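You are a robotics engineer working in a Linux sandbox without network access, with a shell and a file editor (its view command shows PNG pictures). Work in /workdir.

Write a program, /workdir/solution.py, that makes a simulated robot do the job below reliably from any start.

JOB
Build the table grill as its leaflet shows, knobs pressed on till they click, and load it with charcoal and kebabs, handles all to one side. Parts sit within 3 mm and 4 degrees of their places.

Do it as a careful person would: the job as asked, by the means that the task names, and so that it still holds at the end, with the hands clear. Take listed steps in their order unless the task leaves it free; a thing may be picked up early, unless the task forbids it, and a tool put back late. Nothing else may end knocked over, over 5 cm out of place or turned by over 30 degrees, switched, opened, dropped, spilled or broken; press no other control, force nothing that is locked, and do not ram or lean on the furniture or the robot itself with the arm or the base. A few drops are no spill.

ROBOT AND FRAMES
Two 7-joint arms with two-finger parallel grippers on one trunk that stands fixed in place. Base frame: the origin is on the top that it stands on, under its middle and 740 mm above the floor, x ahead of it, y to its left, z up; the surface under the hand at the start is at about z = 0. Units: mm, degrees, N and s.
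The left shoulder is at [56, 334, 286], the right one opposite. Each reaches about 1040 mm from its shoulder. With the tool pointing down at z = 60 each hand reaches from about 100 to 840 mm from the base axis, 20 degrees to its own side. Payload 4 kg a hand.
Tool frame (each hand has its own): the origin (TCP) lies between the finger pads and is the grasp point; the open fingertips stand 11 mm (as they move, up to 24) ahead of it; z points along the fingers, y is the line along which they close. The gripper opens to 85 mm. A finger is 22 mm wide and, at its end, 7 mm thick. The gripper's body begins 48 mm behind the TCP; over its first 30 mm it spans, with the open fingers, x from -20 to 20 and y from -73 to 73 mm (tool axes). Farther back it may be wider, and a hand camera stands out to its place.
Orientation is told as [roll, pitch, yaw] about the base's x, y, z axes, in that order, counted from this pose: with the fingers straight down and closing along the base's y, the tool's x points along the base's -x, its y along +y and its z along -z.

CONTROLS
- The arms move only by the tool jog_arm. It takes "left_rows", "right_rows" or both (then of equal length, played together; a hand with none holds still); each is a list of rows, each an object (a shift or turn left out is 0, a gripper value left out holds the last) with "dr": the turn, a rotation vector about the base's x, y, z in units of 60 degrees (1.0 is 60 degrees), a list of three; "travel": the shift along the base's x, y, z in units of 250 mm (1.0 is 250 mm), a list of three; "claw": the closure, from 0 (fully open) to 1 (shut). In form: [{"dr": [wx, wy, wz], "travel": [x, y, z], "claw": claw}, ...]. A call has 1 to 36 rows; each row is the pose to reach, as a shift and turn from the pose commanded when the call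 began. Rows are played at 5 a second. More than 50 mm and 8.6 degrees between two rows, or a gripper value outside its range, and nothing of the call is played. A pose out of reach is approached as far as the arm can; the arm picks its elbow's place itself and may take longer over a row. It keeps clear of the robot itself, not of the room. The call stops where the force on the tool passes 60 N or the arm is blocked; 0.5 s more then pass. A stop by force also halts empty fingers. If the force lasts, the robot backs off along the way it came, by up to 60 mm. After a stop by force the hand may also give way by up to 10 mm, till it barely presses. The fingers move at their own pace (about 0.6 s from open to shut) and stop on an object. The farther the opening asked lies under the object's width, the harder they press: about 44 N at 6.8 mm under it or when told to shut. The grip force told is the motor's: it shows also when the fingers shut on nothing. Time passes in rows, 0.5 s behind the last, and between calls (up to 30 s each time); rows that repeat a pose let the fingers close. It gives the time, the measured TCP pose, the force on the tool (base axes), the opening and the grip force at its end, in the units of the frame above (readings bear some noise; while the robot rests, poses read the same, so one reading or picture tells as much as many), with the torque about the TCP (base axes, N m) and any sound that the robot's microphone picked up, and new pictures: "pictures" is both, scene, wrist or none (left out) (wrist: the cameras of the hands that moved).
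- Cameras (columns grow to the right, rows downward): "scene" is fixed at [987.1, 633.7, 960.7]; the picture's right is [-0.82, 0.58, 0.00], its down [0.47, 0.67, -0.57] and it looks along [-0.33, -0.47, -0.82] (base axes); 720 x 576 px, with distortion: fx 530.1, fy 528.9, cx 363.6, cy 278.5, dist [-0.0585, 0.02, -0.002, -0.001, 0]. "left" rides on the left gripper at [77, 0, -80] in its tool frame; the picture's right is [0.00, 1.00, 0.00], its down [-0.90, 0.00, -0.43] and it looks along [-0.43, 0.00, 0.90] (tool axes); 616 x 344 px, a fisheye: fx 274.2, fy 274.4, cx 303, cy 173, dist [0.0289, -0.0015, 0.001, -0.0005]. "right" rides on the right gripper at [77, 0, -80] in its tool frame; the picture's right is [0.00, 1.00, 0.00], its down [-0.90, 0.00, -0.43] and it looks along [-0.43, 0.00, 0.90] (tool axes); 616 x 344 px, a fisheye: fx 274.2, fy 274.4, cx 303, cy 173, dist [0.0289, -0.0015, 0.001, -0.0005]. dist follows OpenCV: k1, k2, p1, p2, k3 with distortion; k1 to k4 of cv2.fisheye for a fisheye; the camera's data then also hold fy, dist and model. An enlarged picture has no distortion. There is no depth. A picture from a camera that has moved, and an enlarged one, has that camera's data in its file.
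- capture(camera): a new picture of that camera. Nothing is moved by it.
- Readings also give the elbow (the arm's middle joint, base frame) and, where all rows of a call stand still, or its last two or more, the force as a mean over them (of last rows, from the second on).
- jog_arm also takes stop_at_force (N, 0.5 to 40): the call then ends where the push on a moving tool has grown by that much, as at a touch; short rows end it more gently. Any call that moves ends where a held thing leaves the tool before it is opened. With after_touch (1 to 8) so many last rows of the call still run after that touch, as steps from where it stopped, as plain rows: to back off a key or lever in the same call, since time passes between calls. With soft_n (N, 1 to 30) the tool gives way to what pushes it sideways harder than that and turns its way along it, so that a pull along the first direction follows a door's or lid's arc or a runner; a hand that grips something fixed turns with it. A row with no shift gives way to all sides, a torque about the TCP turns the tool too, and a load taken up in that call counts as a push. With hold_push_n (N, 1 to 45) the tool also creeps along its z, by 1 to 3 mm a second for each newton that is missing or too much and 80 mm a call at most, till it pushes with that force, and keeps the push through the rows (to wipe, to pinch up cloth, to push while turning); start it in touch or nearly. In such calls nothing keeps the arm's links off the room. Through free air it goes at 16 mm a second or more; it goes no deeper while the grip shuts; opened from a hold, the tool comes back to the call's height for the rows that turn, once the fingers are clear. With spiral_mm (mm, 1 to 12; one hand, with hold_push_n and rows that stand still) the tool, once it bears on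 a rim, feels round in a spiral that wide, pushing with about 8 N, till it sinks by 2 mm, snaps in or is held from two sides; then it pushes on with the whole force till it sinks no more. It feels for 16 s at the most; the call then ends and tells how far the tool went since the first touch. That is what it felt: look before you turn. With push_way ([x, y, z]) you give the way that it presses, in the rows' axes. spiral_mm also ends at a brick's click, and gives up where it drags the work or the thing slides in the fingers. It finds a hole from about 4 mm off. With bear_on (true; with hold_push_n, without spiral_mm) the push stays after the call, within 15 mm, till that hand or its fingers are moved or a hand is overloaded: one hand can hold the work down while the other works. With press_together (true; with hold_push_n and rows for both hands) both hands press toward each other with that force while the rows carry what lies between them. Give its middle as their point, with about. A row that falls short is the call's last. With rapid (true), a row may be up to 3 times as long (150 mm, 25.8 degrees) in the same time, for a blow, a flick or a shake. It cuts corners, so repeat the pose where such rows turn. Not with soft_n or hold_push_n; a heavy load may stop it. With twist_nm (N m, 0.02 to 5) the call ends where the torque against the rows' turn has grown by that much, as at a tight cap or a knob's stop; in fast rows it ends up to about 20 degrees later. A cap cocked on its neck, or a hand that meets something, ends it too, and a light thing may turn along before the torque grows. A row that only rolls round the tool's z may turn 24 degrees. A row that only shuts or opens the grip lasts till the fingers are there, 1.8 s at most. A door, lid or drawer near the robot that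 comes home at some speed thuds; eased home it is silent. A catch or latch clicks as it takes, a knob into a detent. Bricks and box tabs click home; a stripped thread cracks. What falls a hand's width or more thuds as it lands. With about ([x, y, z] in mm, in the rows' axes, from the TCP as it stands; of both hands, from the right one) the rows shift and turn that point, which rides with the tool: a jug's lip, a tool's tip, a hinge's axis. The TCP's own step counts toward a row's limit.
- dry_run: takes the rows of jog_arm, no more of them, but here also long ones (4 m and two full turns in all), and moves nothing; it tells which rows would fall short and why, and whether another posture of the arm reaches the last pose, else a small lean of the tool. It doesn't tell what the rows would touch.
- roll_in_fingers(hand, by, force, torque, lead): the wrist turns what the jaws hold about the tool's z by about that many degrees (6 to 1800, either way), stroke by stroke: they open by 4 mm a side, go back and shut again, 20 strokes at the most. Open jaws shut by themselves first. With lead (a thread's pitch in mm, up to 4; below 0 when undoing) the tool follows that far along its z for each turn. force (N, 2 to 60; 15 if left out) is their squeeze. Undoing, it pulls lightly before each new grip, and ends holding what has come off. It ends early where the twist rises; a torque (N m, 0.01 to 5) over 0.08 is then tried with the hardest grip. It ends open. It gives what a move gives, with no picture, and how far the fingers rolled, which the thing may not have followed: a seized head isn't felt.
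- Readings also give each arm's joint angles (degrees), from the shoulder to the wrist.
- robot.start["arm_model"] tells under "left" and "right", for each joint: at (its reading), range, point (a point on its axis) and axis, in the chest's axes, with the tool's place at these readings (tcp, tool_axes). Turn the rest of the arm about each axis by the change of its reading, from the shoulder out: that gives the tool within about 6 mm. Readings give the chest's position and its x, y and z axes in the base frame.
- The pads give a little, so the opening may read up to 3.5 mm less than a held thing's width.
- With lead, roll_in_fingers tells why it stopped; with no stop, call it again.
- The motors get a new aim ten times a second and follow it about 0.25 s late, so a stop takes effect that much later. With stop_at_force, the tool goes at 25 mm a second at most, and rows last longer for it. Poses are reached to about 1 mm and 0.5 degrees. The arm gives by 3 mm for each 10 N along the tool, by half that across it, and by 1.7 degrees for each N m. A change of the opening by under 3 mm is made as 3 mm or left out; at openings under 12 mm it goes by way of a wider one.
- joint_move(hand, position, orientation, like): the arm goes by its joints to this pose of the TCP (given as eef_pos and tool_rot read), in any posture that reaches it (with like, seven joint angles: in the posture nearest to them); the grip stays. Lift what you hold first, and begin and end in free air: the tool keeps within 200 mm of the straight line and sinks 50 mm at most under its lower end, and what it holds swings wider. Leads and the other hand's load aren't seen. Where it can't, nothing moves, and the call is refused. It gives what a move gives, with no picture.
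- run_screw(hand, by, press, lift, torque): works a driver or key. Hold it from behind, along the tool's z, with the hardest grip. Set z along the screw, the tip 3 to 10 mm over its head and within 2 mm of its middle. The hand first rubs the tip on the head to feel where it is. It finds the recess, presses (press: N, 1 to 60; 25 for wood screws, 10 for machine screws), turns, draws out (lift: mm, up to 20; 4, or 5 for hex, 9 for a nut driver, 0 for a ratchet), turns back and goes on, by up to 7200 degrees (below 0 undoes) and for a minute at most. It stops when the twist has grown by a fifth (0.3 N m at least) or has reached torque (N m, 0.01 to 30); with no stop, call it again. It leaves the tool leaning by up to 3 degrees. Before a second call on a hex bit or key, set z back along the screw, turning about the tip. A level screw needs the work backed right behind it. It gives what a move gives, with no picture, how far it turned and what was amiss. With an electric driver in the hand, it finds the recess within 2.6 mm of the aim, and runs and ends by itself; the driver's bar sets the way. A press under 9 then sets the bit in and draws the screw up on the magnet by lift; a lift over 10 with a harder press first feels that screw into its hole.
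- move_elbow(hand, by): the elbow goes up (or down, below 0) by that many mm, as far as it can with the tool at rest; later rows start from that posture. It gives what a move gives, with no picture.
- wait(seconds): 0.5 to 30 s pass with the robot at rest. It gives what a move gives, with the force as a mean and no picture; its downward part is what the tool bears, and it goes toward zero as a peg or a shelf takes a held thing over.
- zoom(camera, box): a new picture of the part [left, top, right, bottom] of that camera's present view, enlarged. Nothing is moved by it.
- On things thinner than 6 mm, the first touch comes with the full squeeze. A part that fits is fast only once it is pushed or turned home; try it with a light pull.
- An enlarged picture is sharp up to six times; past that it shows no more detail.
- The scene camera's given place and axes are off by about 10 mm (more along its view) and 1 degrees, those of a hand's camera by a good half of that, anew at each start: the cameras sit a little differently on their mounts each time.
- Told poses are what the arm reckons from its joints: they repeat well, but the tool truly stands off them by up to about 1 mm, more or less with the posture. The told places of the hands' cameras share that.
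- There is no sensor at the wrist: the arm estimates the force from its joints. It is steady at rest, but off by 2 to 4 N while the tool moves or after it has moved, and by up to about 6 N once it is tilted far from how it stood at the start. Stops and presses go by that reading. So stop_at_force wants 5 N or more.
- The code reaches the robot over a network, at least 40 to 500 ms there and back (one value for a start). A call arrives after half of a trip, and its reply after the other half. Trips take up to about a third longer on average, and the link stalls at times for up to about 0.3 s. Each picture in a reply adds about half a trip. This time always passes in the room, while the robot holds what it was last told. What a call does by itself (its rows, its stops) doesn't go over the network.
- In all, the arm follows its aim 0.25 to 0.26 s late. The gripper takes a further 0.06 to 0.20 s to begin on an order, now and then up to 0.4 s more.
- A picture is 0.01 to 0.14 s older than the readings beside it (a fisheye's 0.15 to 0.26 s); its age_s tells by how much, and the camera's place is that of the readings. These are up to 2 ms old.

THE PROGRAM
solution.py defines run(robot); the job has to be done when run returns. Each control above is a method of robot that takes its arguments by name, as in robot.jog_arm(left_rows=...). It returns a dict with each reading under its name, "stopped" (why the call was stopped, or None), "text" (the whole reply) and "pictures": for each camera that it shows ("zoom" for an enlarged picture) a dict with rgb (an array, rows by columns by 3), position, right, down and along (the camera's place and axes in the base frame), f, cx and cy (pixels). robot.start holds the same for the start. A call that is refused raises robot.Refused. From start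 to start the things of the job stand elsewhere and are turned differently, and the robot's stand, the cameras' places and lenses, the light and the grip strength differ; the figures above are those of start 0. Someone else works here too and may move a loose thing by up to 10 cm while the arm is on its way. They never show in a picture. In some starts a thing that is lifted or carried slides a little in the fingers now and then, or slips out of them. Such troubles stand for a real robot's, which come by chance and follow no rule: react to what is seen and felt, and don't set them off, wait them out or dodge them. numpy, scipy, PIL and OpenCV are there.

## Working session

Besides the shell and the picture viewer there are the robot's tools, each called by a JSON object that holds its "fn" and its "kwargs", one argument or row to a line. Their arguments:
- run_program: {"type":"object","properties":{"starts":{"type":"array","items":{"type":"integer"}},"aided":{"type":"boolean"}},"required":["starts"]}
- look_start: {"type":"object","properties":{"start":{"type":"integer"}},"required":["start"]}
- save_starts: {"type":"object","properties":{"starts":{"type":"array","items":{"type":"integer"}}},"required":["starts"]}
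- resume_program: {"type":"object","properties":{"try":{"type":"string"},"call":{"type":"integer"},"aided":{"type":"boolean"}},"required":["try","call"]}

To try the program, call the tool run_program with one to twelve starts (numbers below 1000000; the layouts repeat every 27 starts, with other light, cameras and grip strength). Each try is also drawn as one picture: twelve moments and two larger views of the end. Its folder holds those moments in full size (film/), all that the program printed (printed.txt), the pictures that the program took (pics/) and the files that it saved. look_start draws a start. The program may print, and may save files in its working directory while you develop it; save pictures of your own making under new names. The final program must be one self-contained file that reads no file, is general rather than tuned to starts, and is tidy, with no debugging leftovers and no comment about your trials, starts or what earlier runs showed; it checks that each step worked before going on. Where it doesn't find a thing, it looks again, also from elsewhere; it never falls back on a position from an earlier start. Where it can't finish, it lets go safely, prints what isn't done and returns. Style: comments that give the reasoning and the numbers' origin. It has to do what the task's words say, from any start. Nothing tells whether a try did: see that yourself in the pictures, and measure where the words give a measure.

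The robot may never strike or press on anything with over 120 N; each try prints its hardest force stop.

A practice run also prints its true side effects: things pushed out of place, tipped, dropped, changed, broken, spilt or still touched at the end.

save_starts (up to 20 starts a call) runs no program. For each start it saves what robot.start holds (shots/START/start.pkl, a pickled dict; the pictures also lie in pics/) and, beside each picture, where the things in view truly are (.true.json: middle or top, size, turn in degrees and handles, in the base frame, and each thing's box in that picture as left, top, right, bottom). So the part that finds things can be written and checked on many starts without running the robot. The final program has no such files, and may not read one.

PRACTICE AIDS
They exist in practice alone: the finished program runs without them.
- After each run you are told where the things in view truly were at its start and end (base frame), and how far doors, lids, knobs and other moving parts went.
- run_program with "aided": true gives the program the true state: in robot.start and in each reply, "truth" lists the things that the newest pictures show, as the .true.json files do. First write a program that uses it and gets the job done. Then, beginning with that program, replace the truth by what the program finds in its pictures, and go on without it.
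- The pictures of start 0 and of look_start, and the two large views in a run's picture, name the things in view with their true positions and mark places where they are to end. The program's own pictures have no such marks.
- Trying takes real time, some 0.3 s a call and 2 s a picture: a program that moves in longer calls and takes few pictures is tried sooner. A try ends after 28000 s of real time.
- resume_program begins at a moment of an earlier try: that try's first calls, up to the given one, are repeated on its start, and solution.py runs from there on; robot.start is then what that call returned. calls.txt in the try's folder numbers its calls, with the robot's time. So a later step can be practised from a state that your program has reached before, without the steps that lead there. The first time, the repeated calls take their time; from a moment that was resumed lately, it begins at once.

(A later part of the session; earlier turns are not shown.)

```bash
cd /workdir; cat src/a_geometry.py src/b_vision.py src/c_models.py
```

```text
import copy
import functools
import itertools

import cv2
import numpy as np
from scipy.ndimage import map_coordinates
from scipy.spatial import ConvexHull
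from scipy.spatial.transform import Rotation

# ----------------------------------------------------------------------------
# Poses are 4 x 4 matrices; lengths are in mm and angles in degrees.
# ----------------------------------------------------------------------------
UP, LEVEL = np.array([0.0, 0.0, 1.0]), np.array([1.0, 1.0, 0.0])


def pose(x=0.0, y=0.0, z=0.0, yaw=0.0):
    c, s = np.cos(np.radians(yaw)), np.sin(np.radians(yaw))
    return np.array([[c, -s, 0, x], [s, c, 0, y], [0, 0, 1, z], [0, 0, 0, 1.0]])


def from_axes(axes, origin=(0, 0, 0)):
    T = np.eye(4)
    T[:3, :3], T[:3, 3] = axes, origin
    return T


def twist(v):
    """The pose of a shift v[:3] and a rotation vector v[3:]."""
    return from_axes(cv2.Rodrigues(np.radians(np.array(v[3:6], float)))[0], v[:3])


def turn(x=0.0, y=0.0, z=0.0):
    return twist([0, 0, 0, x, y, z])


inverse = np.linalg.inv  # a mere transpose would let rounding errors grow with each update


def apply(T, points):
    return np.asarray(points, float) @ T[:3, :3].T + T[:3, 3]


def shifted(T, by):
    return pose(*by) @ T


def rotation_vector(R):
    return Rotation.from_matrix(R[:3, :3]).as_rotvec(degrees=True)


def yaw_of(T):
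    return np.degrees(np.arctan2(T[1, 0], T[0, 0]))


def tilt_of(T):
    """How far a pose's z axis is from the vertical, either way up."""
    return np.degrees(np.arccos(np.clip(abs(T[2, 2]), 0, 1)))


def wrap(angle, period=360.0):
    return (angle + period / 2) % period - period / 2


def unit(v):
    return v / np.maximum(np.linalg.norm(v, axis=-1, keepdims=True), 1e-9)


def difference(A, B):
    """The twist, in A's own axes, that leads from pose A to pose B."""
    D = inverse(A) @ B
    return np.r_[D[:3, 3], rotation_vector(D)]


def apart(A, B):
    """Distance and angle between two poses."""
    return np.linalg.norm(A[:3, 3] - B[:3, 3]), np.linalg.norm(rotation_vector(A @ inverse(B)))


# ----------------------------------------------------------------------------
# Shapes are unions of convex solids, each given by its corner points.
# ----------------------------------------------------------------------------
def box(xs, ys, zs):
    return np.array(list(itertools.product(xs, ys, zs)), float)


def lathe(profile, centre=(0, 0), sides=24):
    """A solid of revolution about z, from (radius, z) pairs."""
    a = np.linspace(0, 2 * np.pi, sides, endpoint=False)
    return np.array([(centre[0] + r * np.cos(t), centre[1] + r * np.sin(t), z)
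                     for r, z in profile for t in a])


def bounding_box(corners):
    return box(*zip(corners.min(0), corners.max(0)))


class Solids:
    """Convex solids for line-of-sight and clearance tests. Each is a stack of
    half-spaces, with a ball round it that spares most points the full test."""

    def __init__(self, parts=()):
        self.parts = list(parts)

    @staticmethod
    def of(solids):
        parts = []
        for corners in solids:
            middle = (corners.min(0) + corners.max(0)) / 2
            planes = np.unique(ConvexHull(corners).equations.round(6), axis=0)
            parts.append((planes, middle, np.linalg.norm(corners - middle, axis=1).max()))
        return Solids(parts)

    def at(self, T):
        back = inverse(T)
        return Solids((planes @ back, apply(T, middle), radius) for planes, middle, radius in self.parts)

    def grown(self, by):
        return Solids((planes - [0, 0, 0, by], middle, radius + 2 * by) for planes, middle, radius in self.parts)

    def __add__(self, other):
        return Solids(self.parts + other.parts)

    def hide(self, points, eye):
        """Which points have a solid between them and the eye."""
        hidden = np.zeros(len(points), bool)
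        lengths, rays = np.linalg.norm(eye - points, axis=1), unit(eye - points)
        for planes, middle, radius in self.parts:
            away = eye - middle
            near = np.flatnonzero((rays @ away) ** 2 > away @ away - radius ** 2)
            if len(near):
                height = points[near] @ planes[:, :3].T + planes[:, 3] + 0.02
                slope = rays[near] @ planes[:, :3].T
                t = -height / np.where(np.abs(slope) < 1e-9, 1e-9, slope)
                enter = np.where(slope < -1e-9, t, -np.inf).max(1)
                leave = np.where(slope >= -1e-9, t, np.inf).min(1)
                # A ray begins 0.3 mm off its point, so that a face doesn't hide its own edge.
                hidden[near] |= np.maximum(enter, 0.3) < np.minimum(leave, lengths[near])
        return hidden

    def distance(self, points, most=60.0):
        """A lower bound of each point's distance from the solids; negative inside."""
        best = np.full(len(points), most)
        low, high = points.min(0), points.max(0)
        for planes, middle, radius in self.parts:
            if np.linalg.norm(middle - np.clip(middle, low, high)) < radius + most:
                best = np.minimum(best, (planes[:, :3] @ points.T + planes[:, 3:]).max(0))
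        return best


class Shape(Solids):
    """Solids with sample points along their edges, as a camera would see them. Marks
    are lines on a face, each given by its two ends and the face's normal."""

    def __init__(self, solids, step=4.0, keep=None, marks=()):
        super().__init__(Solids.of(solids).parts)
        self.corners = np.vstack(solids)
        self.box = bounding_box(self.corners)
        self.middle = self.box.mean(0)
        boxes = [bounding_box(s) if len(s) > 8 else s for s in solids]  # for quick tests of clearance
        self.bulk, self.bulk_corners = Solids.of(boxes), np.vstack(boxes)
        rows = []
        for i, corners in enumerate(solids):
            edges = np.array(list(self._edge_samples(ConvexHull(corners), step)))
            others = Solids(self.parts[:i] + self.parts[i + 1:])
            rows.append(edges[others.distance(edges[:, 0]) > 0.05])  # seams don't show
        rows = np.vstack(rows)
        if keep is not None:
            rows = rows[keep(rows[:, 0], rows[:, 1])]
        # Facets of a round surface meet at under 20 degrees and show only in outline.
        self.creased = np.r_[np.sum(rows[:, 2] * rows[:, 3], 1) < np.cos(np.radians(20)), np.ones(len(marks), bool)]
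        rows = np.array([*rows, *(((p + q) / 2, unit(q - p), normal, normal) for p, q, normal in marks)])
        self.points, self.tangents, self.face_a, self.face_b = rows.transpose(1, 0, 2)

    @staticmethod
    def _edge_samples(hull, step):
        for a, neighbours in enumerate(hull.neighbors):
            for k, b in enumerate(neighbours):
                na, nb = hull.equations[a, :3], hull.equations[b, :3]
                if a < b and na @ nb < 0.9999:
                    p, q = hull.points[np.delete(hull.simplices[a], k)]
                    n = max(1, int(np.linalg.norm(q - p) / step))
                    for t in (np.arange(n) + 0.5) / n:
                        yield p + t * (q - p), unit(q - p), na, nb

    def above(self, height):
        """The same shape with only its edges above a height."""
        top, rows = copy.copy(self), self.points[:, 2] > height
        for name in ("points", "tangents", "face_a", "face_b", "creased"):
            setattr(top, name, getattr(self, name)[rows])
        return top

    def edges_from(self, eye):
        """Indices of the edge samples in view of the eye, and which of them are outline."""
        rays = eye - self.points
        a, b = np.sum(rays * self.face_a, 1) > 0, np.sum(rays * self.face_b, 1) > 0
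        seen = np.flatnonzero((a != b) | (a & b & self.creased))
        seen = seen[~self.hide(self.points[seen], eye)]
        return seen, (a != b)[seen]


# ----------------------------------------------------------------------------
# Pictures, and the fit of a shape's edges to them.
# ----------------------------------------------------------------------------
class Picture:
    """A picture, the camera that took it, and the robot's solids at that moment.

    A camera's frame has x to the right, y down and z along the view."""

    def __init__(self, data, camera, robot=Solids()):
        self.smooth = cv2.GaussianBlur(np.asarray(data["rgb"], np.float32), (0, 0), 0.8)
        self.size = np.array(self.smooth.shape[1::-1])
        self.focal = np.array([data["f"], data.get("fy", data["f"])])
        self.centre = np.array([data["cx"], data["cy"]])
        self.model, self.dist = data.get("model"), data.get("dist")
        self.told = from_axes(np.c_[data["right"], data["down"], data["along"]], data["position"])
        self.camera, self.robot = camera, robot

    @property
    def pose(self):
        return shifted(self.told @ self.camera.correction, self.camera.offset)

    def pixels(self, local):
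        """Pixels of points given in the camera's frame (OpenCV's lens models)."""
        xy = local[..., :2] / np.maximum(local[..., 2:], 1e-3)
        r2 = np.maximum(np.sum(xy * xy, -1, keepdims=True), 1e-12)
        k = self.dist
        if self.model == "fisheye":
            t = np.arctan(np.sqrt(r2))
            xy = xy * t * np.polyval([*k[::-1], 1], t * t) / np.sqrt(r2)
        elif self.model == "radial":
            r2 = np.minimum(r2, 4)
            xy = (xy * np.polyval([k[4], k[1], k[0], 1], r2) + r2 * [k[3], k[2]]
                  + 2 * xy * (xy @ [k[3], k[2]])[..., None])
        return self.centre + self.focal * xy

    def project(self, points):
        return self.pixels(apply(inverse(self.pose), points))

    def holds(self, pixels, margin=0):
        return np.all((pixels >= margin) & (pixels <= self.size - 1 - margin), -1)

    def sample(self, pixels, image=None):
        pixels = pixels.astype(np.float32)
        return cv2.remap(self.smooth if image is None else image, pixels[..., 0], pixels[..., 1],
                         cv2.INTER_LINEAR, borderMode=cv2.BORDER_REPLICATE)

    def edge_strength(self, pixels, normals, reach):
        """Colour change across each edge sample, from -reach to reach pixels.

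        It is taken relative to the brightness there, so that it is alike in dim
        and bright light and on black parts."""
        across = np.arange(-reach - 1, reach + 2)[None, :, None] * normals[:, None]
        along = normals[:, None, ::-1] * [1, -1]
        strip = sum(self.sample(pixels[:, None] + across + s * along) for s in (-2, 0, 2)) / 3
        change = np.sqrt(np.mean((strip[:, 2:] - strip[:, :-2]) ** 2, -1))
        return change / (np.maximum(strip[:, 2:], strip[:, :-2]).mean(-1) + 40)


class Sight:
    """One shape in one picture. place(x) is its pose in the camera's frame for the
    unknowns x; screens are solids in that frame which may hide it."""

    FAINT, CLEAR = 0.03, 0.14  # edge strengths: the picture's grain, and a sure edge

    def __init__(self, picture, shape, place, screens=Solids()):
        self.picture, self.shape, self.place, self.screens = picture, shape, place, screens

    def measure(self, x, sigma, most_reach):
        """Look across the edges as placed by x, as far as the spread sigma of x asks for."""
        picture, T = self.picture, self.place(x)
        seen, outline = self.shape.edges_from(inverse(T)[:3, 3])
        points = self.shape.points[seen]
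        local = apply(T, points)
        pixels = picture.pixels(local)
        ahead = picture.pixels(apply(T, points + self.shape.tangents[seen])) - pixels
        # An edge seen end-on has no direction in the picture.
        foreshortening = np.linalg.norm(ahead, axis=1) * np.abs(local[:, 2]) / picture.focal[0]
        ok = picture.holds(pixels, 4) & (local[:, 2] > 20) & (foreshortening > 0.15)
        ok &= ~self.screens.hide(local, np.zeros(3))
        self.index, self.outline, self.pixels = seen[ok], outline[ok], pixels[ok]
        if not ok.any():
            return False
        points, self.normals = points[ok], unit(ahead[ok])[:, ::-1] * [1, -1]
        # The shapes are good to about 0.5 mm, and an edge is found to about a pixel.
        self.tolerance = np.hypot(1.3, 0.5 * picture.focal[0] / local[ok, 2:])
        self.slopes = np.zeros((len(points), len(x)))
        for k in np.flatnonzero(sigma):
            moved = self.place(x + 0.01 * np.eye(len(x))[k])
            if not np.array_equal(moved, T):
                step = picture.pixels(apply(moved, points)) - self.pixels
                self.slopes[:, k] = np.sum(step * self.normals, 1) / 0.01
        spread = np.percentile(np.linalg.norm(self.slopes * sigma, axis=1), 80)
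        self.reach, self.width = int(np.clip(2.5 * spread, 5, most_reach)), np.clip(spread / 5, 1.5, 8)
        s = picture.edge_strength(self.pixels, self.normals, self.reach + 1)
        left, mid, right = s[:, :-2], s[:, 1:-1], s[:, 2:]
        # Peaks of the strength, placed between pixels by a parabola. A faint peak
        # beside a strong one is mostly the ringing of the camera's sharpening.
        beside = cv2.dilate(s, np.ones((1, 9), np.uint8))[:, 1:-1]
        peak = (mid >= left) & (mid > right) & (mid > 0.25 * beside)
        self.peaks = peak * np.clip((mid - self.FAINT) / (self.CLEAR - self.FAINT), 0, 1) ** 0.5
        self.offsets = np.arange(-self.reach, self.reach + 1) + np.clip(
            0.5 * (right - left) / np.maximum(2 * mid - left - right, 1e-6), -0.5, 0.5)
        return True

    def score(self, steps):
        """How many samples would lie on a peak, for each of many steps of the unknowns."""
        o = np.arange(-self.reach, self.reach + 1)
        near = np.exp(-0.5 * ((o[:, None] - o[None]) / self.width) ** 2).astype(np.float32)
        table = np.minimum(self.peaks.astype(np.float32) @ near, 1)
        table = np.pad(table - table.mean(1, keepdims=True), ((0, 0), (1, 1)))
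        columns = (np.clip(np.rint(some @ self.slopes.T) + self.reach + 1, 0, table.shape[1] - 1)
                   for some in np.array_split(steps, 10))  # in lots, to spare memory
        return np.concatenate([table[np.arange(len(table)), c.astype(int)].sum(1) for c in columns])

    def match(self, step, width):
        """Each sample's offset to the peaks near it after a step, and the weight of that."""
        miss = self.offsets - (self.slopes @ step)[:, None]
        near = self.peaks * np.exp(-0.5 * (miss / width) ** 2)
        total = near.sum(1)
        return (near * miss).sum(1) / (total + 1e-9), np.minimum(total, 1)


class Unknowns:
    """Pose corrections that are fitted together. Each is a twist with a prior spread."""

    def __init__(self):
        self.sigma = []

    def add(self, shift, angle):
        part = slice(len(self.sigma), len(self.sigma) + 6)
        self.sigma += [*np.broadcast_to(shift, 3), *np.broadcast_to(angle, 3)]
        return lambda x: twist(x[part])


class Fit:
    """The unknowns x, each with a prior spread sigma about 0, that lay the sights' edges
    on the pictures. A random search over the prior comes first, so that a parallel edge
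    near by doesn't trap the least squares that follow."""

    def __init__(self, sights, sigma, tries=1500):
        sigma = np.array(sigma, float)
        self.x, self.support, self.count = np.zeros(len(sigma)), 0.0, 0
        self.prior = np.diag(np.maximum(sigma, 1e-6) ** -2)
        self.sights = [s for s in sights if s.measure(self.x, sigma, 60)]
        if not self.sights:
            return
        self.x = self._search(sigma, tries)
        for width in (2.0, 1.2):
            self.sights = [s for s in sights if s.measure(self.x, sigma, 6)]
            step = self._settle(0 * self.x, self.sights, width)[1]
            self.x = self.x + step
        for sight in self.sights:
            sight.hits = sight.match(step, sight.tolerance)[1] > 0.25
        self.count = sum(s.outline.sum() for s in self.sights)
        self.support = self.support_of(self.sights)

    def support_of(self, sights):
        """The share of these sights' outline samples that lie on an edge."""
        hits = [s.hits[s.outline] for s in sights if s in self.sights]
        return sum(h.sum() for h in hits) / max(sum(map(len, hits)), 1)

    def merit(self):
        """The samples that lie on an edge, less those that don't; it tells rival poses apart."""
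        return sum(2 * s.hits.sum() - len(s.hits) for s in self.sights)

    def support_across(self):
        """The same for the edges that run across a shape. They alone tell where it is lengthwise."""
        hits = [s.hits[np.abs(s.shape.tangents[s.index, 0]) < 0.5] for s in self.sights]
        return (sum(h.sum() for h in hits) + 3) / (sum(map(len, hits)) + 3)  # a few prove nothing

    def _search(self, sigma, tries):
        rng = np.random.default_rng(0)
        steps = rng.normal(size=(tries, len(sigma))) * sigma * rng.uniform(0.2, 1.2, (tries, 1))
        steps[0] = 0
        scores = {sight: sight.score(steps) for sight in self.sights}

        def best(sights, count, *more):
            starts = [*steps[np.argsort(-sum(scores[s] for s in sights))[:count]], *more]
            return max((self._settle(step, sights) for step in starts), key=lambda result: result[0])

        # One random step seldom suits all pictures and bodies at once. So each body in
        # each picture also finds its own best step, and these are weighed together.
        groups, H, g = {}, self.prior, 0.0
        for sight in self.sights:
            groups.setdefault((sight.picture, sight.slopes.any(0).tobytes()), []).append(sight)
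        for group in groups.values():
            _, step, weights = best(group, 4)
            H, g = H + weights, g + weights @ step
        return best(self.sights, 5, np.linalg.solve(H, g))[1]

    def _settle(self, step, sights, first_width=None):
        """Least squares on ever nearer peaks. Gives a score, the step, and the weights behind it."""
        for shrink in (1.5, 1, 1, 0.7, 0.5, 0.35, 0.25, 0.25):
            H, g, score = 0 * self.prior, -self.prior @ (self.x + step), 0.0
            for sight in sights:
                width = max(1.0, (first_width or sight.width) * shrink)
                miss, weight = sight.match(step, width)
                # Neighbouring samples err alike, so each counts as good to 2 widths only.
                H += sight.slopes.T @ (sight.slopes * weight[:, None]) / (2 * width) ** 2
                g += sight.slopes.T @ (weight * miss) / (2 * width) ** 2
                score += weight.sum()
            step = step + np.linalg.solve(H + self.prior, g)
        return score, step, H


class Camera:
    """One of the robot's cameras, with what its told pose is off by: a correction in
    its own frame, and the offset of the arm that carries it."""

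    def __init__(self, robot, name):
        self.robot, self.name = robot, name
        self.correction, self.offset = np.eye(4), np.zeros(3)
        self.mount = None  # its told pose in the tool's frame, if it rides on a hand
        self.lens = Picture(robot.start["pictures"][name], self)

    def take(self, told, points=None):
        """The whole view, or an enlargement of the points if they are in it."""
        if points is not None:
            local = apply(inverse(told @ self.correction), points)
            pixels = self.lens.pixels(local)
            low = np.clip(pixels.min(0) - 8, 0, self.lens.size)
            high = np.clip(pixels.max(0) + 8, 0, self.lens.size)
            if (high - low).min() > 8:
                reply = self.robot.zoom(camera=self.name, box=[*map(float, low), *map(float, high)])
                return Picture(reply["pictures"]["zoom"], self)
        return Picture(self.robot.capture(camera=self.name)["pictures"][self.name], self)


# ----------------------------------------------------------------------------
# The parts, as measured in enlarged pictures. A part's frame has its origin
# under its middle, x along its length and z up.
# ----------------------------------------------------------------------------
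def four_ways(*solids):
    return [s * [sx, sy, 1] for s in solids for sx in (-1, 1) for sy in (-1, 1)]


def rim(half_length, half_width, thick, zs):
    long = box((-half_length, half_length), (half_width - thick, half_width), zs)
    short = box((half_length - thick, half_length), (-half_width, half_width), zs)
    return [long, long * [1, -1, 1], short, short * [-1, 1, 1]]


def rounded_box(xs, ys, zs, bevel):
    spans = np.array([xs, ys, zs], float)
    return np.vstack([box(*(spans + np.outer(np.arange(3) != k, [bevel, -bevel]))) for k in range(3)])


def prism(outline, axis, ends):
    """An outline in the plane across an axis, drawn out along that axis."""
    return np.vstack([np.insert(np.array(outline, float), axis, e, 1) for e in ends])


PLATE_TOP, POST_TOP, PIN_TOP, KNOB_HEIGHT = 18.0, 109.0, 120.0, 18.0
PIN_X, PIN_Y = 125.0, 65.0  # the walls' middle planes cross at the pins
WALL_HEIGHT, NOTCH_DEPTH, NOTCHES = 90.0, 12.0, (-75.0, -25.0, 25.0, 75.0)


def frame_shape():
    parts = [box((119, 132), (59, 72), (PLATE_TOP, POST_TOP)),
             lathe([(3, POST_TOP), (3, PIN_TOP - 1), (2, PIN_TOP)], (PIN_X, PIN_Y), 20)]
    for side in (-1, 1):
        # A slot is 4.3 mm wide, with a mouth of 8.5 mm, between cheeks 8 mm long.
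        cheek = np.array([(6, PLATE_TOP), (2.15, PLATE_TOP), (2.15, POST_TOP - 2),
                          (4.25, POST_TOP), (6, POST_TOP)]) * [side, 1]
        parts += [prism(cheek + [PIN_Y, 0], 0, (111, 119)), prism(cheek + [PIN_X, 0], 1, (51, 59))]
    rails = [box((-80.5, 80.5), (50.4, 53.4), (PLATE_TOP, 21)),
             box((114.2, 117.2), (-30.3, 30.3), (PLATE_TOP, 21))]
    plate = box((-137, 137), (-77, 77), (16, PLATE_TOP))
    return Shape([plate, *rails, *(r * [-1, -1, 1] for r in rails), *four_ways(*parts)])


def off_corners(points, _):
    """The corners of pan and grate are round, unlike the boxes that stand for them."""
    return (np.abs(points[:, 0]) < 105) | (np.abs(points[:, 1]) < 41)


def wall_shape(length, notches):
    """A plate 3 mm thick; a notch is 16 mm wide at its top and 6 mm at its foot."""
    half, low = length / 2, WALL_HEIGHT - NOTCH_DEPTH if notches else WALL_HEIGHT
    outlines = [[(-half, 0), (half, 0), (half, low), (-half, low)]]
    if notches:
        lefts = [(-half, -half)] + [(n + 3, n + 8) for n in notches]
        rights = [(n - 3, n - 8) for n in notches] + [(half, half)]
        outlines += [[(a, low), (b, WALL_HEIGHT), (d, WALL_HEIGHT), (c, low)]
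                     for (a, b), (c, d) in zip(lefts, rights)]
    return Shape([prism(o, 1, (-1.5, 1.5)) for o in outlines], 1.5,
                 lambda p, t: (np.abs(t[:, 1]) > 0.5) | (np.round(p @ [1, 0, 1] / 1.5) % 2 == 0))


def kebab_shape():
    """The handle is at +x; the meat is centred on the origin, the skewer 12 mm up."""
    profile = [(4, -49.5), (9.8, -44), (12.2, -37.5), (12.2, 37.5), (9.8, 44), (4, 49.5)]
    shape = Shape([rounded_box((79, 126.5), (-7, 7), (6, 18), 1.2),
                   box((-87.5, 79), (-1.5, 1.5), (11.2, 12.8)),
                   lathe(profile)[:, [2, 0, 1]] + [0, 0, 12]], 3.0)
    shape.creased[:] = False  # all is rounded or thin, so only outlines show
    return shape


def knob_shape():
    """The chamfer and the hole for the pin tell its top from its bottom."""
    hole = lathe([(3.3, 0)], sides=20)
    return Shape([lathe([(12.5, 0), (12.5, 16.15), (10.65, KNOB_HEIGHT)], sides=32)],
                 marks=[(p, q, -UP) for p, q in zip(hole, np.roll(hole, 1, 0))])


KNOB_ON_SIDE = pose(z=12.5) @ turn(y=90) @ pose(z=-KNOB_HEIGHT / 2)
KNOB_ON_TOP = pose(z=KNOB_HEIGHT) @ turn(y=180)
HEXAGON = [(16.5 * np.cos(a), 14.3 + 16.5 * np.sin(a)) for a in np.radians(range(0, 360, 60))]
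SHAPES = {
    "frame": frame_shape(),
    "pan": Shape(rim(112, 48, 1.6, (0, 20)) + [box((-112, 112), (-48, 48), (0, 1.6))], keep=off_corners),
    "grate": Shape(rim(112, 48, 3, (6, 26)) + [box((-112, 112), (-48, 48), (6, 10.5))], keep=off_corners),
    "long wall": wall_shape(235, NOTCHES),
    "short wall": wall_shape(116, ()),
    "knob": knob_shape(),
    "briquette": Shape([prism(HEXAGON, 0, (-27, 27))], 2.0),
    "kebab": kebab_shape(),
    "rack": Shape([box((-85, 85), (-83, 83), (0, 10)), box((-60, 60), (-72, 72), (10, 24))], 20.0),
    "tray": Shape(rim(115, 115, 5, (0, 10)) + [box((-115, 115), (-115, 115), (0, 3))], 20.0),
    # An A3 sheet leans at 60 degrees on a wedge. Its origin is the middle of its foot.
    "leaflet": Shape([prism([(0, 0), (-148.5, 257), (-148.5, 0)], 1, (-210, 210))], 8.0,
                     lambda p, t: p @ [257, 0, 148.5] > -100),
}

# ----------------------------------------------------------------------------
# The gripper, in the tool's frame.
# ----------------------------------------------------------------------------
DOWN = np.diag([-1.0, 1.0, -1.0, 1.0])  # the tool at roll, pitch and yaw 0
FULL_GAP, PAD_THICK, PAD_HALF = 85.0, 6.6, 11.0
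# The hand camera as drawn: at [77, 0, -80], leaning 25.5 degrees toward the fingers.
MOUNT = pose(77, 0, -80) @ turn(y=-25.5) @ turn(z=90)


def tips_ahead(gap):
    """How far the fingertips stand ahead of the TCP; they swing out as they close."""
    return np.interp(gap, (0, 17, 34, 47, 59, 72, 85), (24.2, 24.2, 23.5, 21.9, 19.6, 16.1, 11.4))


def pads(gap):
    tip, r = tips_ahead(gap), 4.9
    arc = [(PAD_HALF - r + r * np.cos(a), tip - r + r * np.sin(a)) for a in np.radians(range(0, 91, 15))]
    outline = [(s * x, z) for x, z in arc + [(PAD_HALF, tip - 37.2)] for s in (-1, 1)]
    return [prism(outline, 1, (s * gap / 2, s * (gap / 2 + PAD_THICK))) for s in (-1, 1)]


@functools.lru_cache(maxsize=None)
def gripper(gap):
    """The gripper's envelope at a whole number of mm of opening, from side views of it."""
    tip, half = tips_ahead(gap), gap / 2
    knuckle_y = np.interp(gap, (0, 25, 58, 85), (61, 64, 69, 73))
    knuckle_z = np.interp(gap, (0, 25, 58, 85), (-61, -68, -76, -85))
    finger = [box((-8, 8), (half + PAD_THICK, half + 12), (tip - 38, tip - 6)),
              prism([(half + 2, tip - 37), (half + 18, tip - 37), (half + 31, tip - 46),
                     (knuckle_y, knuckle_z), (knuckle_y - 5, knuckle_z - 8), (42, -90), (8, -80)], 0, (-19.5, 19.5))]
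    body = [box((-19, 19), (-42, 42), (-100, -48)), lathe([(40, -150), (40, -98)], sides=8),
            box((-55, -33), (-17, 17), (-119, -81)), box((35, 80), (-47, 47), (-165, -135))]
    return Shape(pads(gap) + finger + [f * [1, -1, 1] for f in finger] + body, 6.0)


# The hand camera's own housing can touch things, but never stands in its view.
CAMERA_HOUSING = Shape([box((62, 98), (-15, 15), (-115, -76))], 6.0)
```

```bash
cd /workdir; cat src/d_hand.py src/e_calibrate.py src/f_search.py
```

```text
# ----------------------------------------------------------------------------
# An arm with its gripper.
# ----------------------------------------------------------------------------
def lean_and_yaw(T):
    """Split a tool's orientation into a turn about the vertical and a lean after it."""
    axis = np.cross(-UP, T[:3, 2])
    lean = unit(axis) * np.degrees(np.arctan2(np.linalg.norm(axis), -T[2, 2]))
    return lean, yaw_of(turn(*-lean) @ T @ DOWN)


def tool_at(point, yaw, lean=(0, 0, 0)):
    return shifted(turn(*lean) @ pose(yaw=yaw) @ DOWN, point)


def raised(T, by):
    return shifted(T, by * UP)


def backed(T, by):
    """A tool pose drawn back from a grip: upward, but in the plane of the pads."""
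    return shifted(T, by * unit(UP - T[2, 1] * T[:3, 1]))


ROW_SHIFT, ROW_TURN = 47.0, 8.2  # a little under what one row may do
TOUCH = 9.0  # N: well over the force reading's drift, and too little to harm anything


def straight(start, end, step=ROW_SHIFT):
    """Poses along a straight line, with the shortest turn."""
    shift, spin = end[:3, 3] - start[:3, 3], rotation_vector(end @ inverse(start))
    count = int(1 + max(np.linalg.norm(shift) / step, np.linalg.norm(spin) / ROW_TURN))
    return [from_axes(turn(*spin * k)[:3, :3] @ start[:3, :3], start[:3, 3] + shift * k)
            for k in np.linspace(0, 1, count + 1)[1:]]


class Joints:
    """The arm's seven joints. Between rows it takes the least joint motion that does the
    step, so where its elbow will go can be told in advance."""

    def __init__(self, model, chest):
        self.zero, self.points = np.radians(model["at"]), chest + model["point"]
        self.axes, self.range = unit(np.array(model["axis"])), np.array(model["range"], float)
        self.range[5, 0] = 0  # bent the other way, the wrist would have to flip over
        self.tool = from_axes(model["tool_axes"], chest + model["tcp"])

    def forward(self, angles):
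        """The tool's pose, the Jacobian (in metres and radians) and the elbow."""
        T, points, axes = np.eye(4), [], []
        for point, axis, angle in zip(self.points, self.axes, angles - self.zero):
            points.append(apply(T, point))
            axes.append(T[:3, :3] @ axis)
            R = cv2.Rodrigues(axis * angle)[0]
            T = T @ from_axes(R, point - R @ point)
        T = T @ self.tool
        return T, np.c_[np.cross(axes, T[:3, 3] - points) / 1000, axes].T, points[3]

    def step(self, angles, goal):
        for _ in range(3):
            T, jacobian, _ = self.forward(angles)
            miss = np.r_[(goal - T)[:3, 3] / 1000, np.radians(rotation_vector(goal @ inverse(T)))]
            angles = angles + jacobian.T @ np.linalg.solve(jacobian @ jacobian.T + 1e-5 * np.eye(6), miss)
        return angles

    def follow(self, angles, poses):
        """At each pose of a path, the elbow's place and the least play of a joint, in degrees."""
        for T in poses:
            angles = self.step(angles, T)
            yield self.forward(angles)[2], np.min((np.degrees(angles)[:, None] - self.range) * [1, -1])

    def swung(self, angles, by):
        """The angles with the elbow swung by that many mm to the left, and the tool at rest."""
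        T, _, start = self.forward(angles)
        for _ in range(60):
            _, jacobian, elbow = self.forward(angles)
            if np.linalg.norm(elbow - start) >= abs(by):
                break
            idle = 0.05 * np.linalg.svd(jacobian)[2][-1]
            leftward = np.cross(UP, T[:3, 3] - self.points[1])
            angles = self.step(angles + idle * np.sign(by * (self.forward(angles + idle)[2] - elbow) @ leftward), T)
        return angles


class Hand:
    UPPER_ARM, FOREARM, WRIST_TO_TCP = 420.8, 314.3, 309.5  # from the arm model's joints
    SPAN = 718.0  # shoulder to wrist; the elbow is then still 25 degrees from straight
    BEND = 108.0  # the wrist's joint ends at 117
    LINK_RADIUS = 52.0
    ELBOW_LIMIT = -335.0  # the least y of an elbow: farther out, the upper arm meets the room's wall

    def __init__(self, robot, side):
        self.robot, self.side, self.camera = robot, side, Camera(robot, side)
        model, chest = robot.start["arm_model"][side], np.array(robot.start["chest position"])
        self.shoulder = chest + [*model["point"][0][:2], model["point"][1][2]]
        self.roll_sense = -np.sign(np.dot(model["axis"][6], np.array(model["tool_axes"])[:, 2]))
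        self.joints, self.bias = Joints(model, chest), np.zeros(3)
        self.load, self.hold = None, np.eye(4)  # the part in the fingers, and its pose in the tool
        self.heard, self.stopped = "", None
        self.read(robot.start)
        # The camera's told place may lie some mm along its view from the drawn one. The
        # tool's height, which is read to under 1 mm, tells how far.
        told = self.camera.lens.told
        along = (told - self.pose @ MOUNT)[2, 3] / told[2, 2]
        self.camera.mount = MOUNT @ pose(z=along if abs(along) > 1 else 0)
        self.refine(self.camera.lens)
        self.aim = self.pose  # the commanded pose, from which rows count

    def read(self, reply):
        def value(name):
            return np.array(reply[f"{self.side}_{name}"], float)

        axes = Rotation.from_euler("xyz", value("tool_rot"), degrees=True).as_matrix()
        self.pose = from_axes(axes, value("eef_pos") + self.bias) @ DOWN
        self.gap, self.force, self.elbow = float(value("finger_gap")), value("force"), value("elbow")
        self.squeeze, self.angles = float(value("grasp_force")), np.radians(value("joint angles"))
        self.roll = 180 + self.roll_sense * value("joint angles")[6]
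        self.heard += str(reply.get("heard", ""))
        if self.load:
            self.load.pose = self.pose @ self.hold

    def refine(self, picture):
        """The camera's told place has finer digits than the tool's, so it refines that."""
        exact = shifted(picture.told, self.camera.offset) @ inverse(self.camera.mount)
        self.bias += exact[:3, 3] - self.pose[:3, 3]
        self.pose = exact

    def correct_by(self, offset):
        """Add an offset to where this hand sees things. The level part is the arm's error. The
        height is the camera's, as the pads tell its place along the tool only roughly."""
        self.camera.correction = inverse(MOUNT) @ pose(z=-offset[2]) @ MOUNT @ self.camera.correction
        offset = offset * LEVEL
        self.camera.offset += offset
        self.bias += offset
        self.pose, self.aim = shifted(self.pose, offset), shifted(self.aim, offset)

    # --- posture ---
    def wrist(self, T):
        return T[:3, 3] - self.WRIST_TO_TCP * T[:3, 2]

    def span(self, T):
        return np.linalg.norm(self.wrist(T) - self.shoulder)

    def bearing(self, point):
        return np.degrees(np.arctan2(*(point - self.shoulder)[1::-1]))

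    def posture(self, T):
        """The elbow, the wrist's bend and its roll for a tool pose, with the elbow up.

        The roll runs from 0 to 360; the last joint's stops lie at its ends, where
        the hand's camera faces the shoulder."""
        wrist, span = self.wrist(T), self.span(T)
        line = unit(wrist - self.shoulder)
        along = min((self.UPPER_ARM ** 2 - self.FOREARM ** 2 + span ** 2) / (2 * span), self.UPPER_ARM)
        elbow = self.shoulder + along * line + np.sqrt(self.UPPER_ARM ** 2 - along ** 2) * unit(UP - line[2] * line)
        back = unit(elbow - wrist) @ T[:3, :3]
        return elbow, np.degrees(np.arccos(np.clip(-back[2], -1, 1))), np.degrees(np.arctan2(back[1], back[0])) % 360

    def strain(self, T):
        """0 for an easy pose, 1 at the edge of the arm's range, more beyond it."""
        _, bend, roll = self.posture(T)
        return max(0.0, 1 + (self.span(T) - self.SPAN) / 50, 1 + (bend - self.BEND) / 15,
                   1 + (15 - bend) / 15, 1 + (abs(roll - 180) - 158) / 35)

    def links(self, T, elbow=None):
        """The axes of upper arm, forearm and wrist."""
        elbow = self.posture(T)[0] if elbow is None else elbow
        joints = [self.shoulder, elbow, self.wrist(T), apply(T, (0, 0, -190))]
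        return list(zip(joints, joints[1:]))

    def solids(self, T=None):
        """The arm as it stands, or as it would with its tool at T."""
        T, elbow = (self.pose, self.elbow) if T is None else (T, None)
        ball = self.LINK_RADIUS * lathe([(0.5, -1), (1.1, 0), (0.5, 1)], sides=8)
        links = Solids.of(np.r_[a + ball, b + ball] for a, b in self.links(T, elbow))
        return links + gripper(round(self.gap)).at(T)

    def sweep(self, start, end):
        """Poses from start to end, turning the way round that keeps the last joint off
        its stops, and drawn in toward the shoulder where the arm would be too short."""
        (lean_a, yaw_a), (lean_b, yaw_b) = lean_and_yaw(start), lean_and_yaw(end)
        roll_a, roll_b = self.posture(start)[2], self.posture(end)[2]
        if abs(roll_a - 180) > 160:  # this near the stops, only the joint tells which it is at
            roll_a = self.roll + wrap(roll_a - self.roll)
        about = roll_b - roll_a + self.bearing(self.wrist(end)) - self.bearing(self.wrist(start))
        yaw_b = yaw_a + about + wrap(yaw_b - yaw_a - about)
        count = int(1 + max(1.15 * apart(start, end)[0] / ROW_SHIFT,
                            np.hypot(yaw_b - yaw_a, np.linalg.norm(lean_b - lean_a)) / ROW_TURN))
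        a, b = np.r_[start[:3, 3], yaw_a, lean_a], np.r_[end[:3, 3], yaw_b, lean_b]
        return [self.drawn_in(tool_at(v[:3], v[3], v[4:])) for v in np.linspace(a, b, count + 1)[1:]]

    def drawn_in(self, T):
        out = self.wrist(T) - self.shoulder
        excess = np.linalg.norm(out[:2]) - np.sqrt(max((self.SPAN + 4) ** 2 - out[2] ** 2, 0))
        return shifted(T, -max(excess, 0) * unit(out * LEVEL))

    # --- motion ---
    def play(self, poses, gap=None, **options):
        """Go through the poses, with the fingers set to a gap. False if a call was stopped."""
        path = [self.aim]
        for T in poses:
            path += straight(path[-1], T)
        for first in range(1, len(path), 36):
            part = path[first:first + 36]
            rows = [{"travel": ((T[:3, 3] - self.aim[:3, 3]) / 250).tolist(),
                     "dr": (rotation_vector(T @ inverse(self.aim)) / 60).tolist()} for T in part]
            if gap is not None:
                for row in rows:
                    row["claw"] = float(np.clip(1 - gap / FULL_GAP, 0, 1))
            reply = self.robot.jog_arm(**{self.side + "_rows": rows}, **options)
            self.read(reply)
            self.stopped = reply["stopped"] or ("out of reach" in reply["text"] and "out of reach")
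            if self.stopped:
                self.aim = self.pose  # a stop leaves the command where the tool is
                return False
            self.aim = part[-1]
        return True

    def travel(self, poses, gap=None):
        """Go through free air. The tool lands within about 0.5 mm of the command, so a
        part of what is left over is taken for a drift of the command's reckoning."""
        done = self.play([*poses, poses[-1]], gap)
        distance, angle = apart(self.pose, self.aim)
        share = 1.0 if distance > 2.5 or angle > 1.5 else 0.3
        self.aim = self.aim @ twist(share * difference(self.aim, self.pose))
        return done

    def set_gap(self, gap):
        self.play([self.aim] * 2, gap)

    def grips(self, width):
        """Whether the fingers press on something that wide; the pads give by up to 3.5 mm."""
        return self.squeeze > 3 and max(width - 5, 1.0) < self.gap < width + 2.5

    def feel_down(self, T):
        """Go slowly to a pose until something is met. The stop comes 0.25 s late, so the
        rows are short: the arm's give turns each mm beyond the touch into 3 N."""
        step = max(2.0, apart(self.aim, T)[0] / 33)
        return self.play([*straight(self.aim, T, step), T], stop_at_force=TOUCH)

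    def elbow_fault(self, angles, poses):
        """How badly the elbow would stray on a path: far from its highest place, for which
        clearances are planned, or toward the room's wall. With a joint at its stop, the arm
        would throw its elbow about in ways that can't be told."""
        return max(max(np.linalg.norm(elbow - self.posture(T)[0]) - 130,
                       5 * (self.ELBOW_LIMIT - elbow[1]), 20 * (4 - play), 0)
                   for (elbow, play), T in zip(self.joints.follow(angles, poses), poses))

    def swing_elbow(self, poses):
        """Swing the elbow, with the tool at rest in free air, to where it suits a path best."""
        swung = [self.joints.swung(self.angles, by) for by in (40, -40, 80, -80, 120, -120, 170, -170)]
        options = [a for a in swung if self.joints.forward(a)[2][1] > min(self.ELBOW_LIMIT - 5, self.elbow[1])]
        best = min([self.angles, *options], key=lambda angles: self.elbow_fault(angles, poses[1:]))
        if best is not self.angles:
            self.take_posture(best)

    def unwind_shoulder(self):
        """The shoulder can hold the elbow in two ways. With its second joint tipped backward, the
        first has too little play; with the elbow high, changing over hardly moves the tool."""
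        if self.angles[1] < 0 and abs(self.angles[0]) > np.pi / 2:
            self.raise_elbow()
            self.take_posture(wrap(self.angles * [1, -1, 1, 1, 1, 1, 1] + [np.pi, 0, np.pi, 0, 0, 0, 0], 2 * np.pi))

    def raise_elbow(self):
        self.read(self.robot.move_elbow(hand=self.side, by=100.0))

    def take_posture(self, angles):
        orientation = Rotation.from_matrix((self.pose @ DOWN)[:3, :3]).as_euler("xyz", degrees=True)
        try:
            self.read(self.robot.joint_move(hand=self.side, position=(self.pose[:3, 3] - self.bias).tolist(),
                                            orientation=orientation.tolist(), like=np.degrees(angles).tolist()))
            self.aim = self.pose
        except self.robot.Refused:
            self.raise_elbow()


# ----------------------------------------------------------------------------
# Calibration. The cameras sit up to about 10 mm and 1 degree off their told
# places, and the walls have only 1 mm of play in their slots.
# ----------------------------------------------------------------------------
OPEN_PADS = Shape(pads(FULL_GAP), 1.5)


def seen_by(picture, shape, place, screens=Solids(), camera_error=lambda x: np.eye(4)):
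    """The sight of a shape whose pose in the room is place(x)."""
    view = inverse(picture.pose)
    return Sight(picture, shape, lambda x: inverse(camera_error(x)) @ view @ place(x),
                 (picture.robot + screens).at(view))


def pad_sight(picture, camera_error):
    view = inverse(picture.camera.mount @ picture.camera.correction)
    return Sight(picture, OPEN_PADS, lambda x: inverse(camera_error(x)) @ view)


def align_with_pads(camera, pictures):
    """Find roughly where a hand's camera sits, by the open pads. They alone stay sharp in
    the mean of pictures from several places. Along its view it may be far off."""
    mean, found = copy.copy(pictures[0]), []
    mean.smooth = np.mean([p.smooth for p in pictures], 0)
    for along in range(-35, 36, 5):
        camera.correction, unknowns = pose(z=along), Unknowns()
        mount = unknowns.add((6, 6, 3), 0)
        fit = Fit([pad_sight(mean, mount)], unknowns.sigma)
        found.append((fit.support * fit.count, camera.correction @ mount(fit.x)))
    camera.correction = max(found, key=lambda f: f[0])[1]


def calibrate_hand(camera, of_pads, of_frame, frame):
    """Correct a hand camera's mount finely, and return the frame's pose as this hand sees it.

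    The open pads tie the camera to the tool; the frame, which must come out the same
    from all sides, fixes its angles."""
    for spread in (1.0, 0.2):
        unknowns = Unknowns()
        mount = unknowns.add(2 * spread, 0.7 * spread)
        move = unknowns.add((7 * spread, 7 * spread, 0.5), (0, 0, 3 * spread))
        sights = [pad_sight(of_pads, mount)]
        for picture in of_frame:
            # The arm's own reckoning is off by a few tenths, differently in each posture.
            slack = unknowns.add(0.3, 0.05)
            sights.append(seen_by(picture, SHAPES["frame"], lambda x, T=frame: T @ move(x),
                                  camera_error=lambda x, s=slack: mount(x) @ s(x)))
        fit = Fit(sights, unknowns.sigma, 3000)
        camera.correction, frame = camera.correction @ mount(fit.x), frame @ move(fit.x)
    return frame, fit


def calibrate_scene(camera, pictures, frame):
    """Correct the scene camera on the frame, in the whole view and then enlarged."""
    camera.correction = np.eye(4)
    for picture, spread in zip(pictures, (1.0, 0.15)):
        unknowns = Unknowns()
        # Turning about the frame, not the camera, keeps the frame still in the picture.
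        error = unknowns.add(25 * spread, 0.8)
        fit = Fit([seen_by(picture, SHAPES["frame"], lambda x: frame @ error(x))], unknowns.sigma, 4000)
        camera.correction = inverse(picture.told) @ frame @ inverse(error(fit.x)) @ inverse(frame) @ picture.pose
    return fit


# ----------------------------------------------------------------------------
# Finding things. Pictures from several sides are laid onto a level plane; what
# lies at that height falls together, and the rest smears out.
# ----------------------------------------------------------------------------
REACHED_AREA = np.array([(110.0, -480.0), (930.0, 640.0)])  # all that the arms reach ahead


def ramp(value, zero, one):
    return np.clip((value - zero) / (one - zero), 0, 1)


def tones(picture, colours):
    """How much colours look like each material. They are taken relative to the table's,
    the commonest bright colour, which cancels exposure and colour cast."""
    if not hasattr(picture, "white"):
        spots = box(*(np.arange(a, b, 20) for a, b in REACHED_AREA.T), (0,))
        seen = picture.sample(picture.project(spots[in_view(picture, spots)])[None])[0]
        picture.white = np.median(seen[seen.mean(1) >= np.percentile(seen.mean(1), 60)], 0)
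    r, g, b = np.moveaxis(colours / picture.white, -1, 0)
    light = (r + g + b) / 3
    red, yellow = (r - g) / (light + 0.1), (g - b) / (light + 0.1)
    neutral = ramp(np.abs(red), 0.14, 0.07) * ramp(yellow, 0.16, 0.08)
    return {"black": ramp(light, 0.72, 0.52) * neutral,
            "coal": ramp(light, 0.55, 0.38) * neutral,
            "steel": np.maximum(ramp(light, 0.9, 0.7), ramp(yellow, -0.02, -0.07)) * ramp(light, 0.3, 0.45) * neutral,
            "green": ramp(red, -0.06, -0.14) * ramp(yellow, 0.0, 0.06),
            "meat": ramp(red, 0.2, 0.33) * ramp(yellow, 0.45, 0.33),
            "brass": ramp(yellow, 0.22, 0.4)}


class Cover:
    """What makes the tone at a point no evidence: a thing before it, or one of that tone behind it."""

    def __init__(self, screens, alike):
        self.screens, self.alike = screens, alike

    def hide(self, points, eye):
        return self.screens.hide(points, eye) | self.alike.hide(points + 150 * unit(points - eye), eye)


def in_view(picture, points, screens=Solids()):
    local = apply(inverse(picture.pose), points)
    # The fisheye's picture fades to black about 60 degrees off its axis.
    seen = picture.holds(picture.pixels(local), 2) & (unit(local)[:, 2] > np.cos(np.radians(58)))
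    for solids in (picture.robot, screens):
        seen[seen] = ~solids.hide(points[seen], picture.pose[:3, 3])
    return seen


def tone_at(points, tone, pictures, cover):
    """The mean of a tone at some points, over the pictures that show them, and how many do."""
    total, views = np.zeros(len(points)), np.zeros(len(points))
    for picture in pictures:
        seen = in_view(picture, points, cover)
        columns, rows = np.rint(picture.project(points[seen])).astype(int).T
        total[seen] += tones(picture, picture.smooth[rows, columns])[tone]
        views += seen
    return total / np.maximum(views, 1), views


class TopView:
    """The mean tones and edge directions of some pictures on the plane at a height."""

    STEP = 2.0

    def __init__(self, pictures, cover, area, height, tone):
        self.corner = area[0]
        xs, ys = (np.arange(a, b, self.STEP) for a, b in area.T)
        grid = np.stack(np.meshgrid(xs, ys, [height], indexing="ij"), -1)[:, :, 0]
        coarse = grid[1::3, 1::3]
        total, self.views = np.zeros(grid.shape, np.float32), np.zeros(grid.shape[:2], np.float32)
        for picture in pictures:
            seen = in_view(picture, coarse.reshape(-1, 3), cover).reshape(coarse.shape[:2])
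            if seen.any():
                seen = cv2.resize(seen.astype(np.float32), self.views.shape[::-1]) > 0.99
                colours = picture.sample(picture.project(grid))
                level = np.log(colours + 40)
                gx, gy = np.gradient(level, axis=(0, 1))
                # Edge directions are doubled, so that both sides of a line add up.
                doubled = np.mean((gx + 1j * gy) ** 2, -1)
                edge = doubled / (np.abs(doubled) + 0.04 ** 2)
                total += seen[..., None] * np.dstack([tones(picture, colours)[tone], edge.real, edge.imag])
                self.views += seen
        total /= np.maximum(self.views, 1)[..., None]
        self.tone, self.edges = total[..., 0].copy(), total[..., 1] + 1j * total[..., 2]

    def best_places(self, look, count):
        """The places, with yaw and score, where a look matches best."""
        best, yaws = np.zeros(self.views.shape, np.float32), np.zeros(self.views.shape)
        for yaw in look.yaws:
            score = look.score(self, yaw)
            yaws[score > best], best = yaw, np.maximum(best, score)
        peaks = np.argwhere((best == cv2.dilate(best, np.ones((9, 9), np.uint8))) & (best > 0.15))
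        peaks = sorted(map(tuple, peaks), key=lambda p: -best[p])[:count]
        return [(*(self.corner + self.STEP * np.array(p)), yaws[p], best[p]) for p in peaks]


class Look:
    """How a part looks from above: a rectangle of one tone at some height, with edges
    along all its sides, and with other tones in a margin round it."""

    def __init__(self, tone, height, length, width, margin=8.0):
        self.tone, self.height, self.margin = tone, height, margin
        self.half = np.array([length, width]) / 2
        # From one yaw to the next, the rectangle's ends move by 5 mm.
        self.yaws = np.linspace(0, 180, int(np.pi * length / 10), endpoint=False)

    def score(self, view, yaw):
        def mean(layer, where):
            return cv2.filter2D(layer, -1, np.float32(where / where.sum()), borderType=cv2.BORDER_CONSTANT)

        reach = int((np.linalg.norm(self.half) + self.margin) / view.STEP) + 3
        steps = np.arange(-reach, reach + 1) * view.STEP
        z = (steps[:, None] + 1j * steps) * np.exp(-1j * np.radians(yaw))
        past_end, past_side = np.abs(z.real) - self.half[0], np.abs(z.imag) - self.half[1]
        outside = np.maximum(past_end, past_side)
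        tone = mean(view.tone, outside < 0)
        if self.margin:
            tone *= 1 - mean(view.tone, (outside > 3) & (outside < 3 + self.margin))
        across = np.float32((view.edges * np.exp(-2j * np.radians(yaw))).real)
        border = np.abs(outside) < 3
        sides = [mean(-across, border & (past_side > past_end) & (s * z.imag > 0)) for s in (-1, 1)]
        if self.half[1] > 5:  # a wall is too thin to show its ends
            sides += [mean(across, border & (past_side <= past_end) & (s * z.real > 0)) for s in (-1, 1)]
        edges = np.prod(np.maximum(sides, 0.02), 0) ** (1 / len(sides))
        return np.sqrt(np.maximum(tone, 0) * edges)


LOOKS = {
    "frame": Look("black", PLATE_TOP, 274, 154),
    "pan": Look("steel", 19, 224, 96, margin=0),
    "grate": Look("black", 24, 224, 96),
    "long wall": Look("green", 94, 235, 4),
    "short wall": Look("green", 96, 116, 4),
    "kebab": Look("meat", 17, 96, 23),
    "briquette": Look("coal", 20, 54, 30),
    "knob": Look("brass", 14, 22, 22),
}
```

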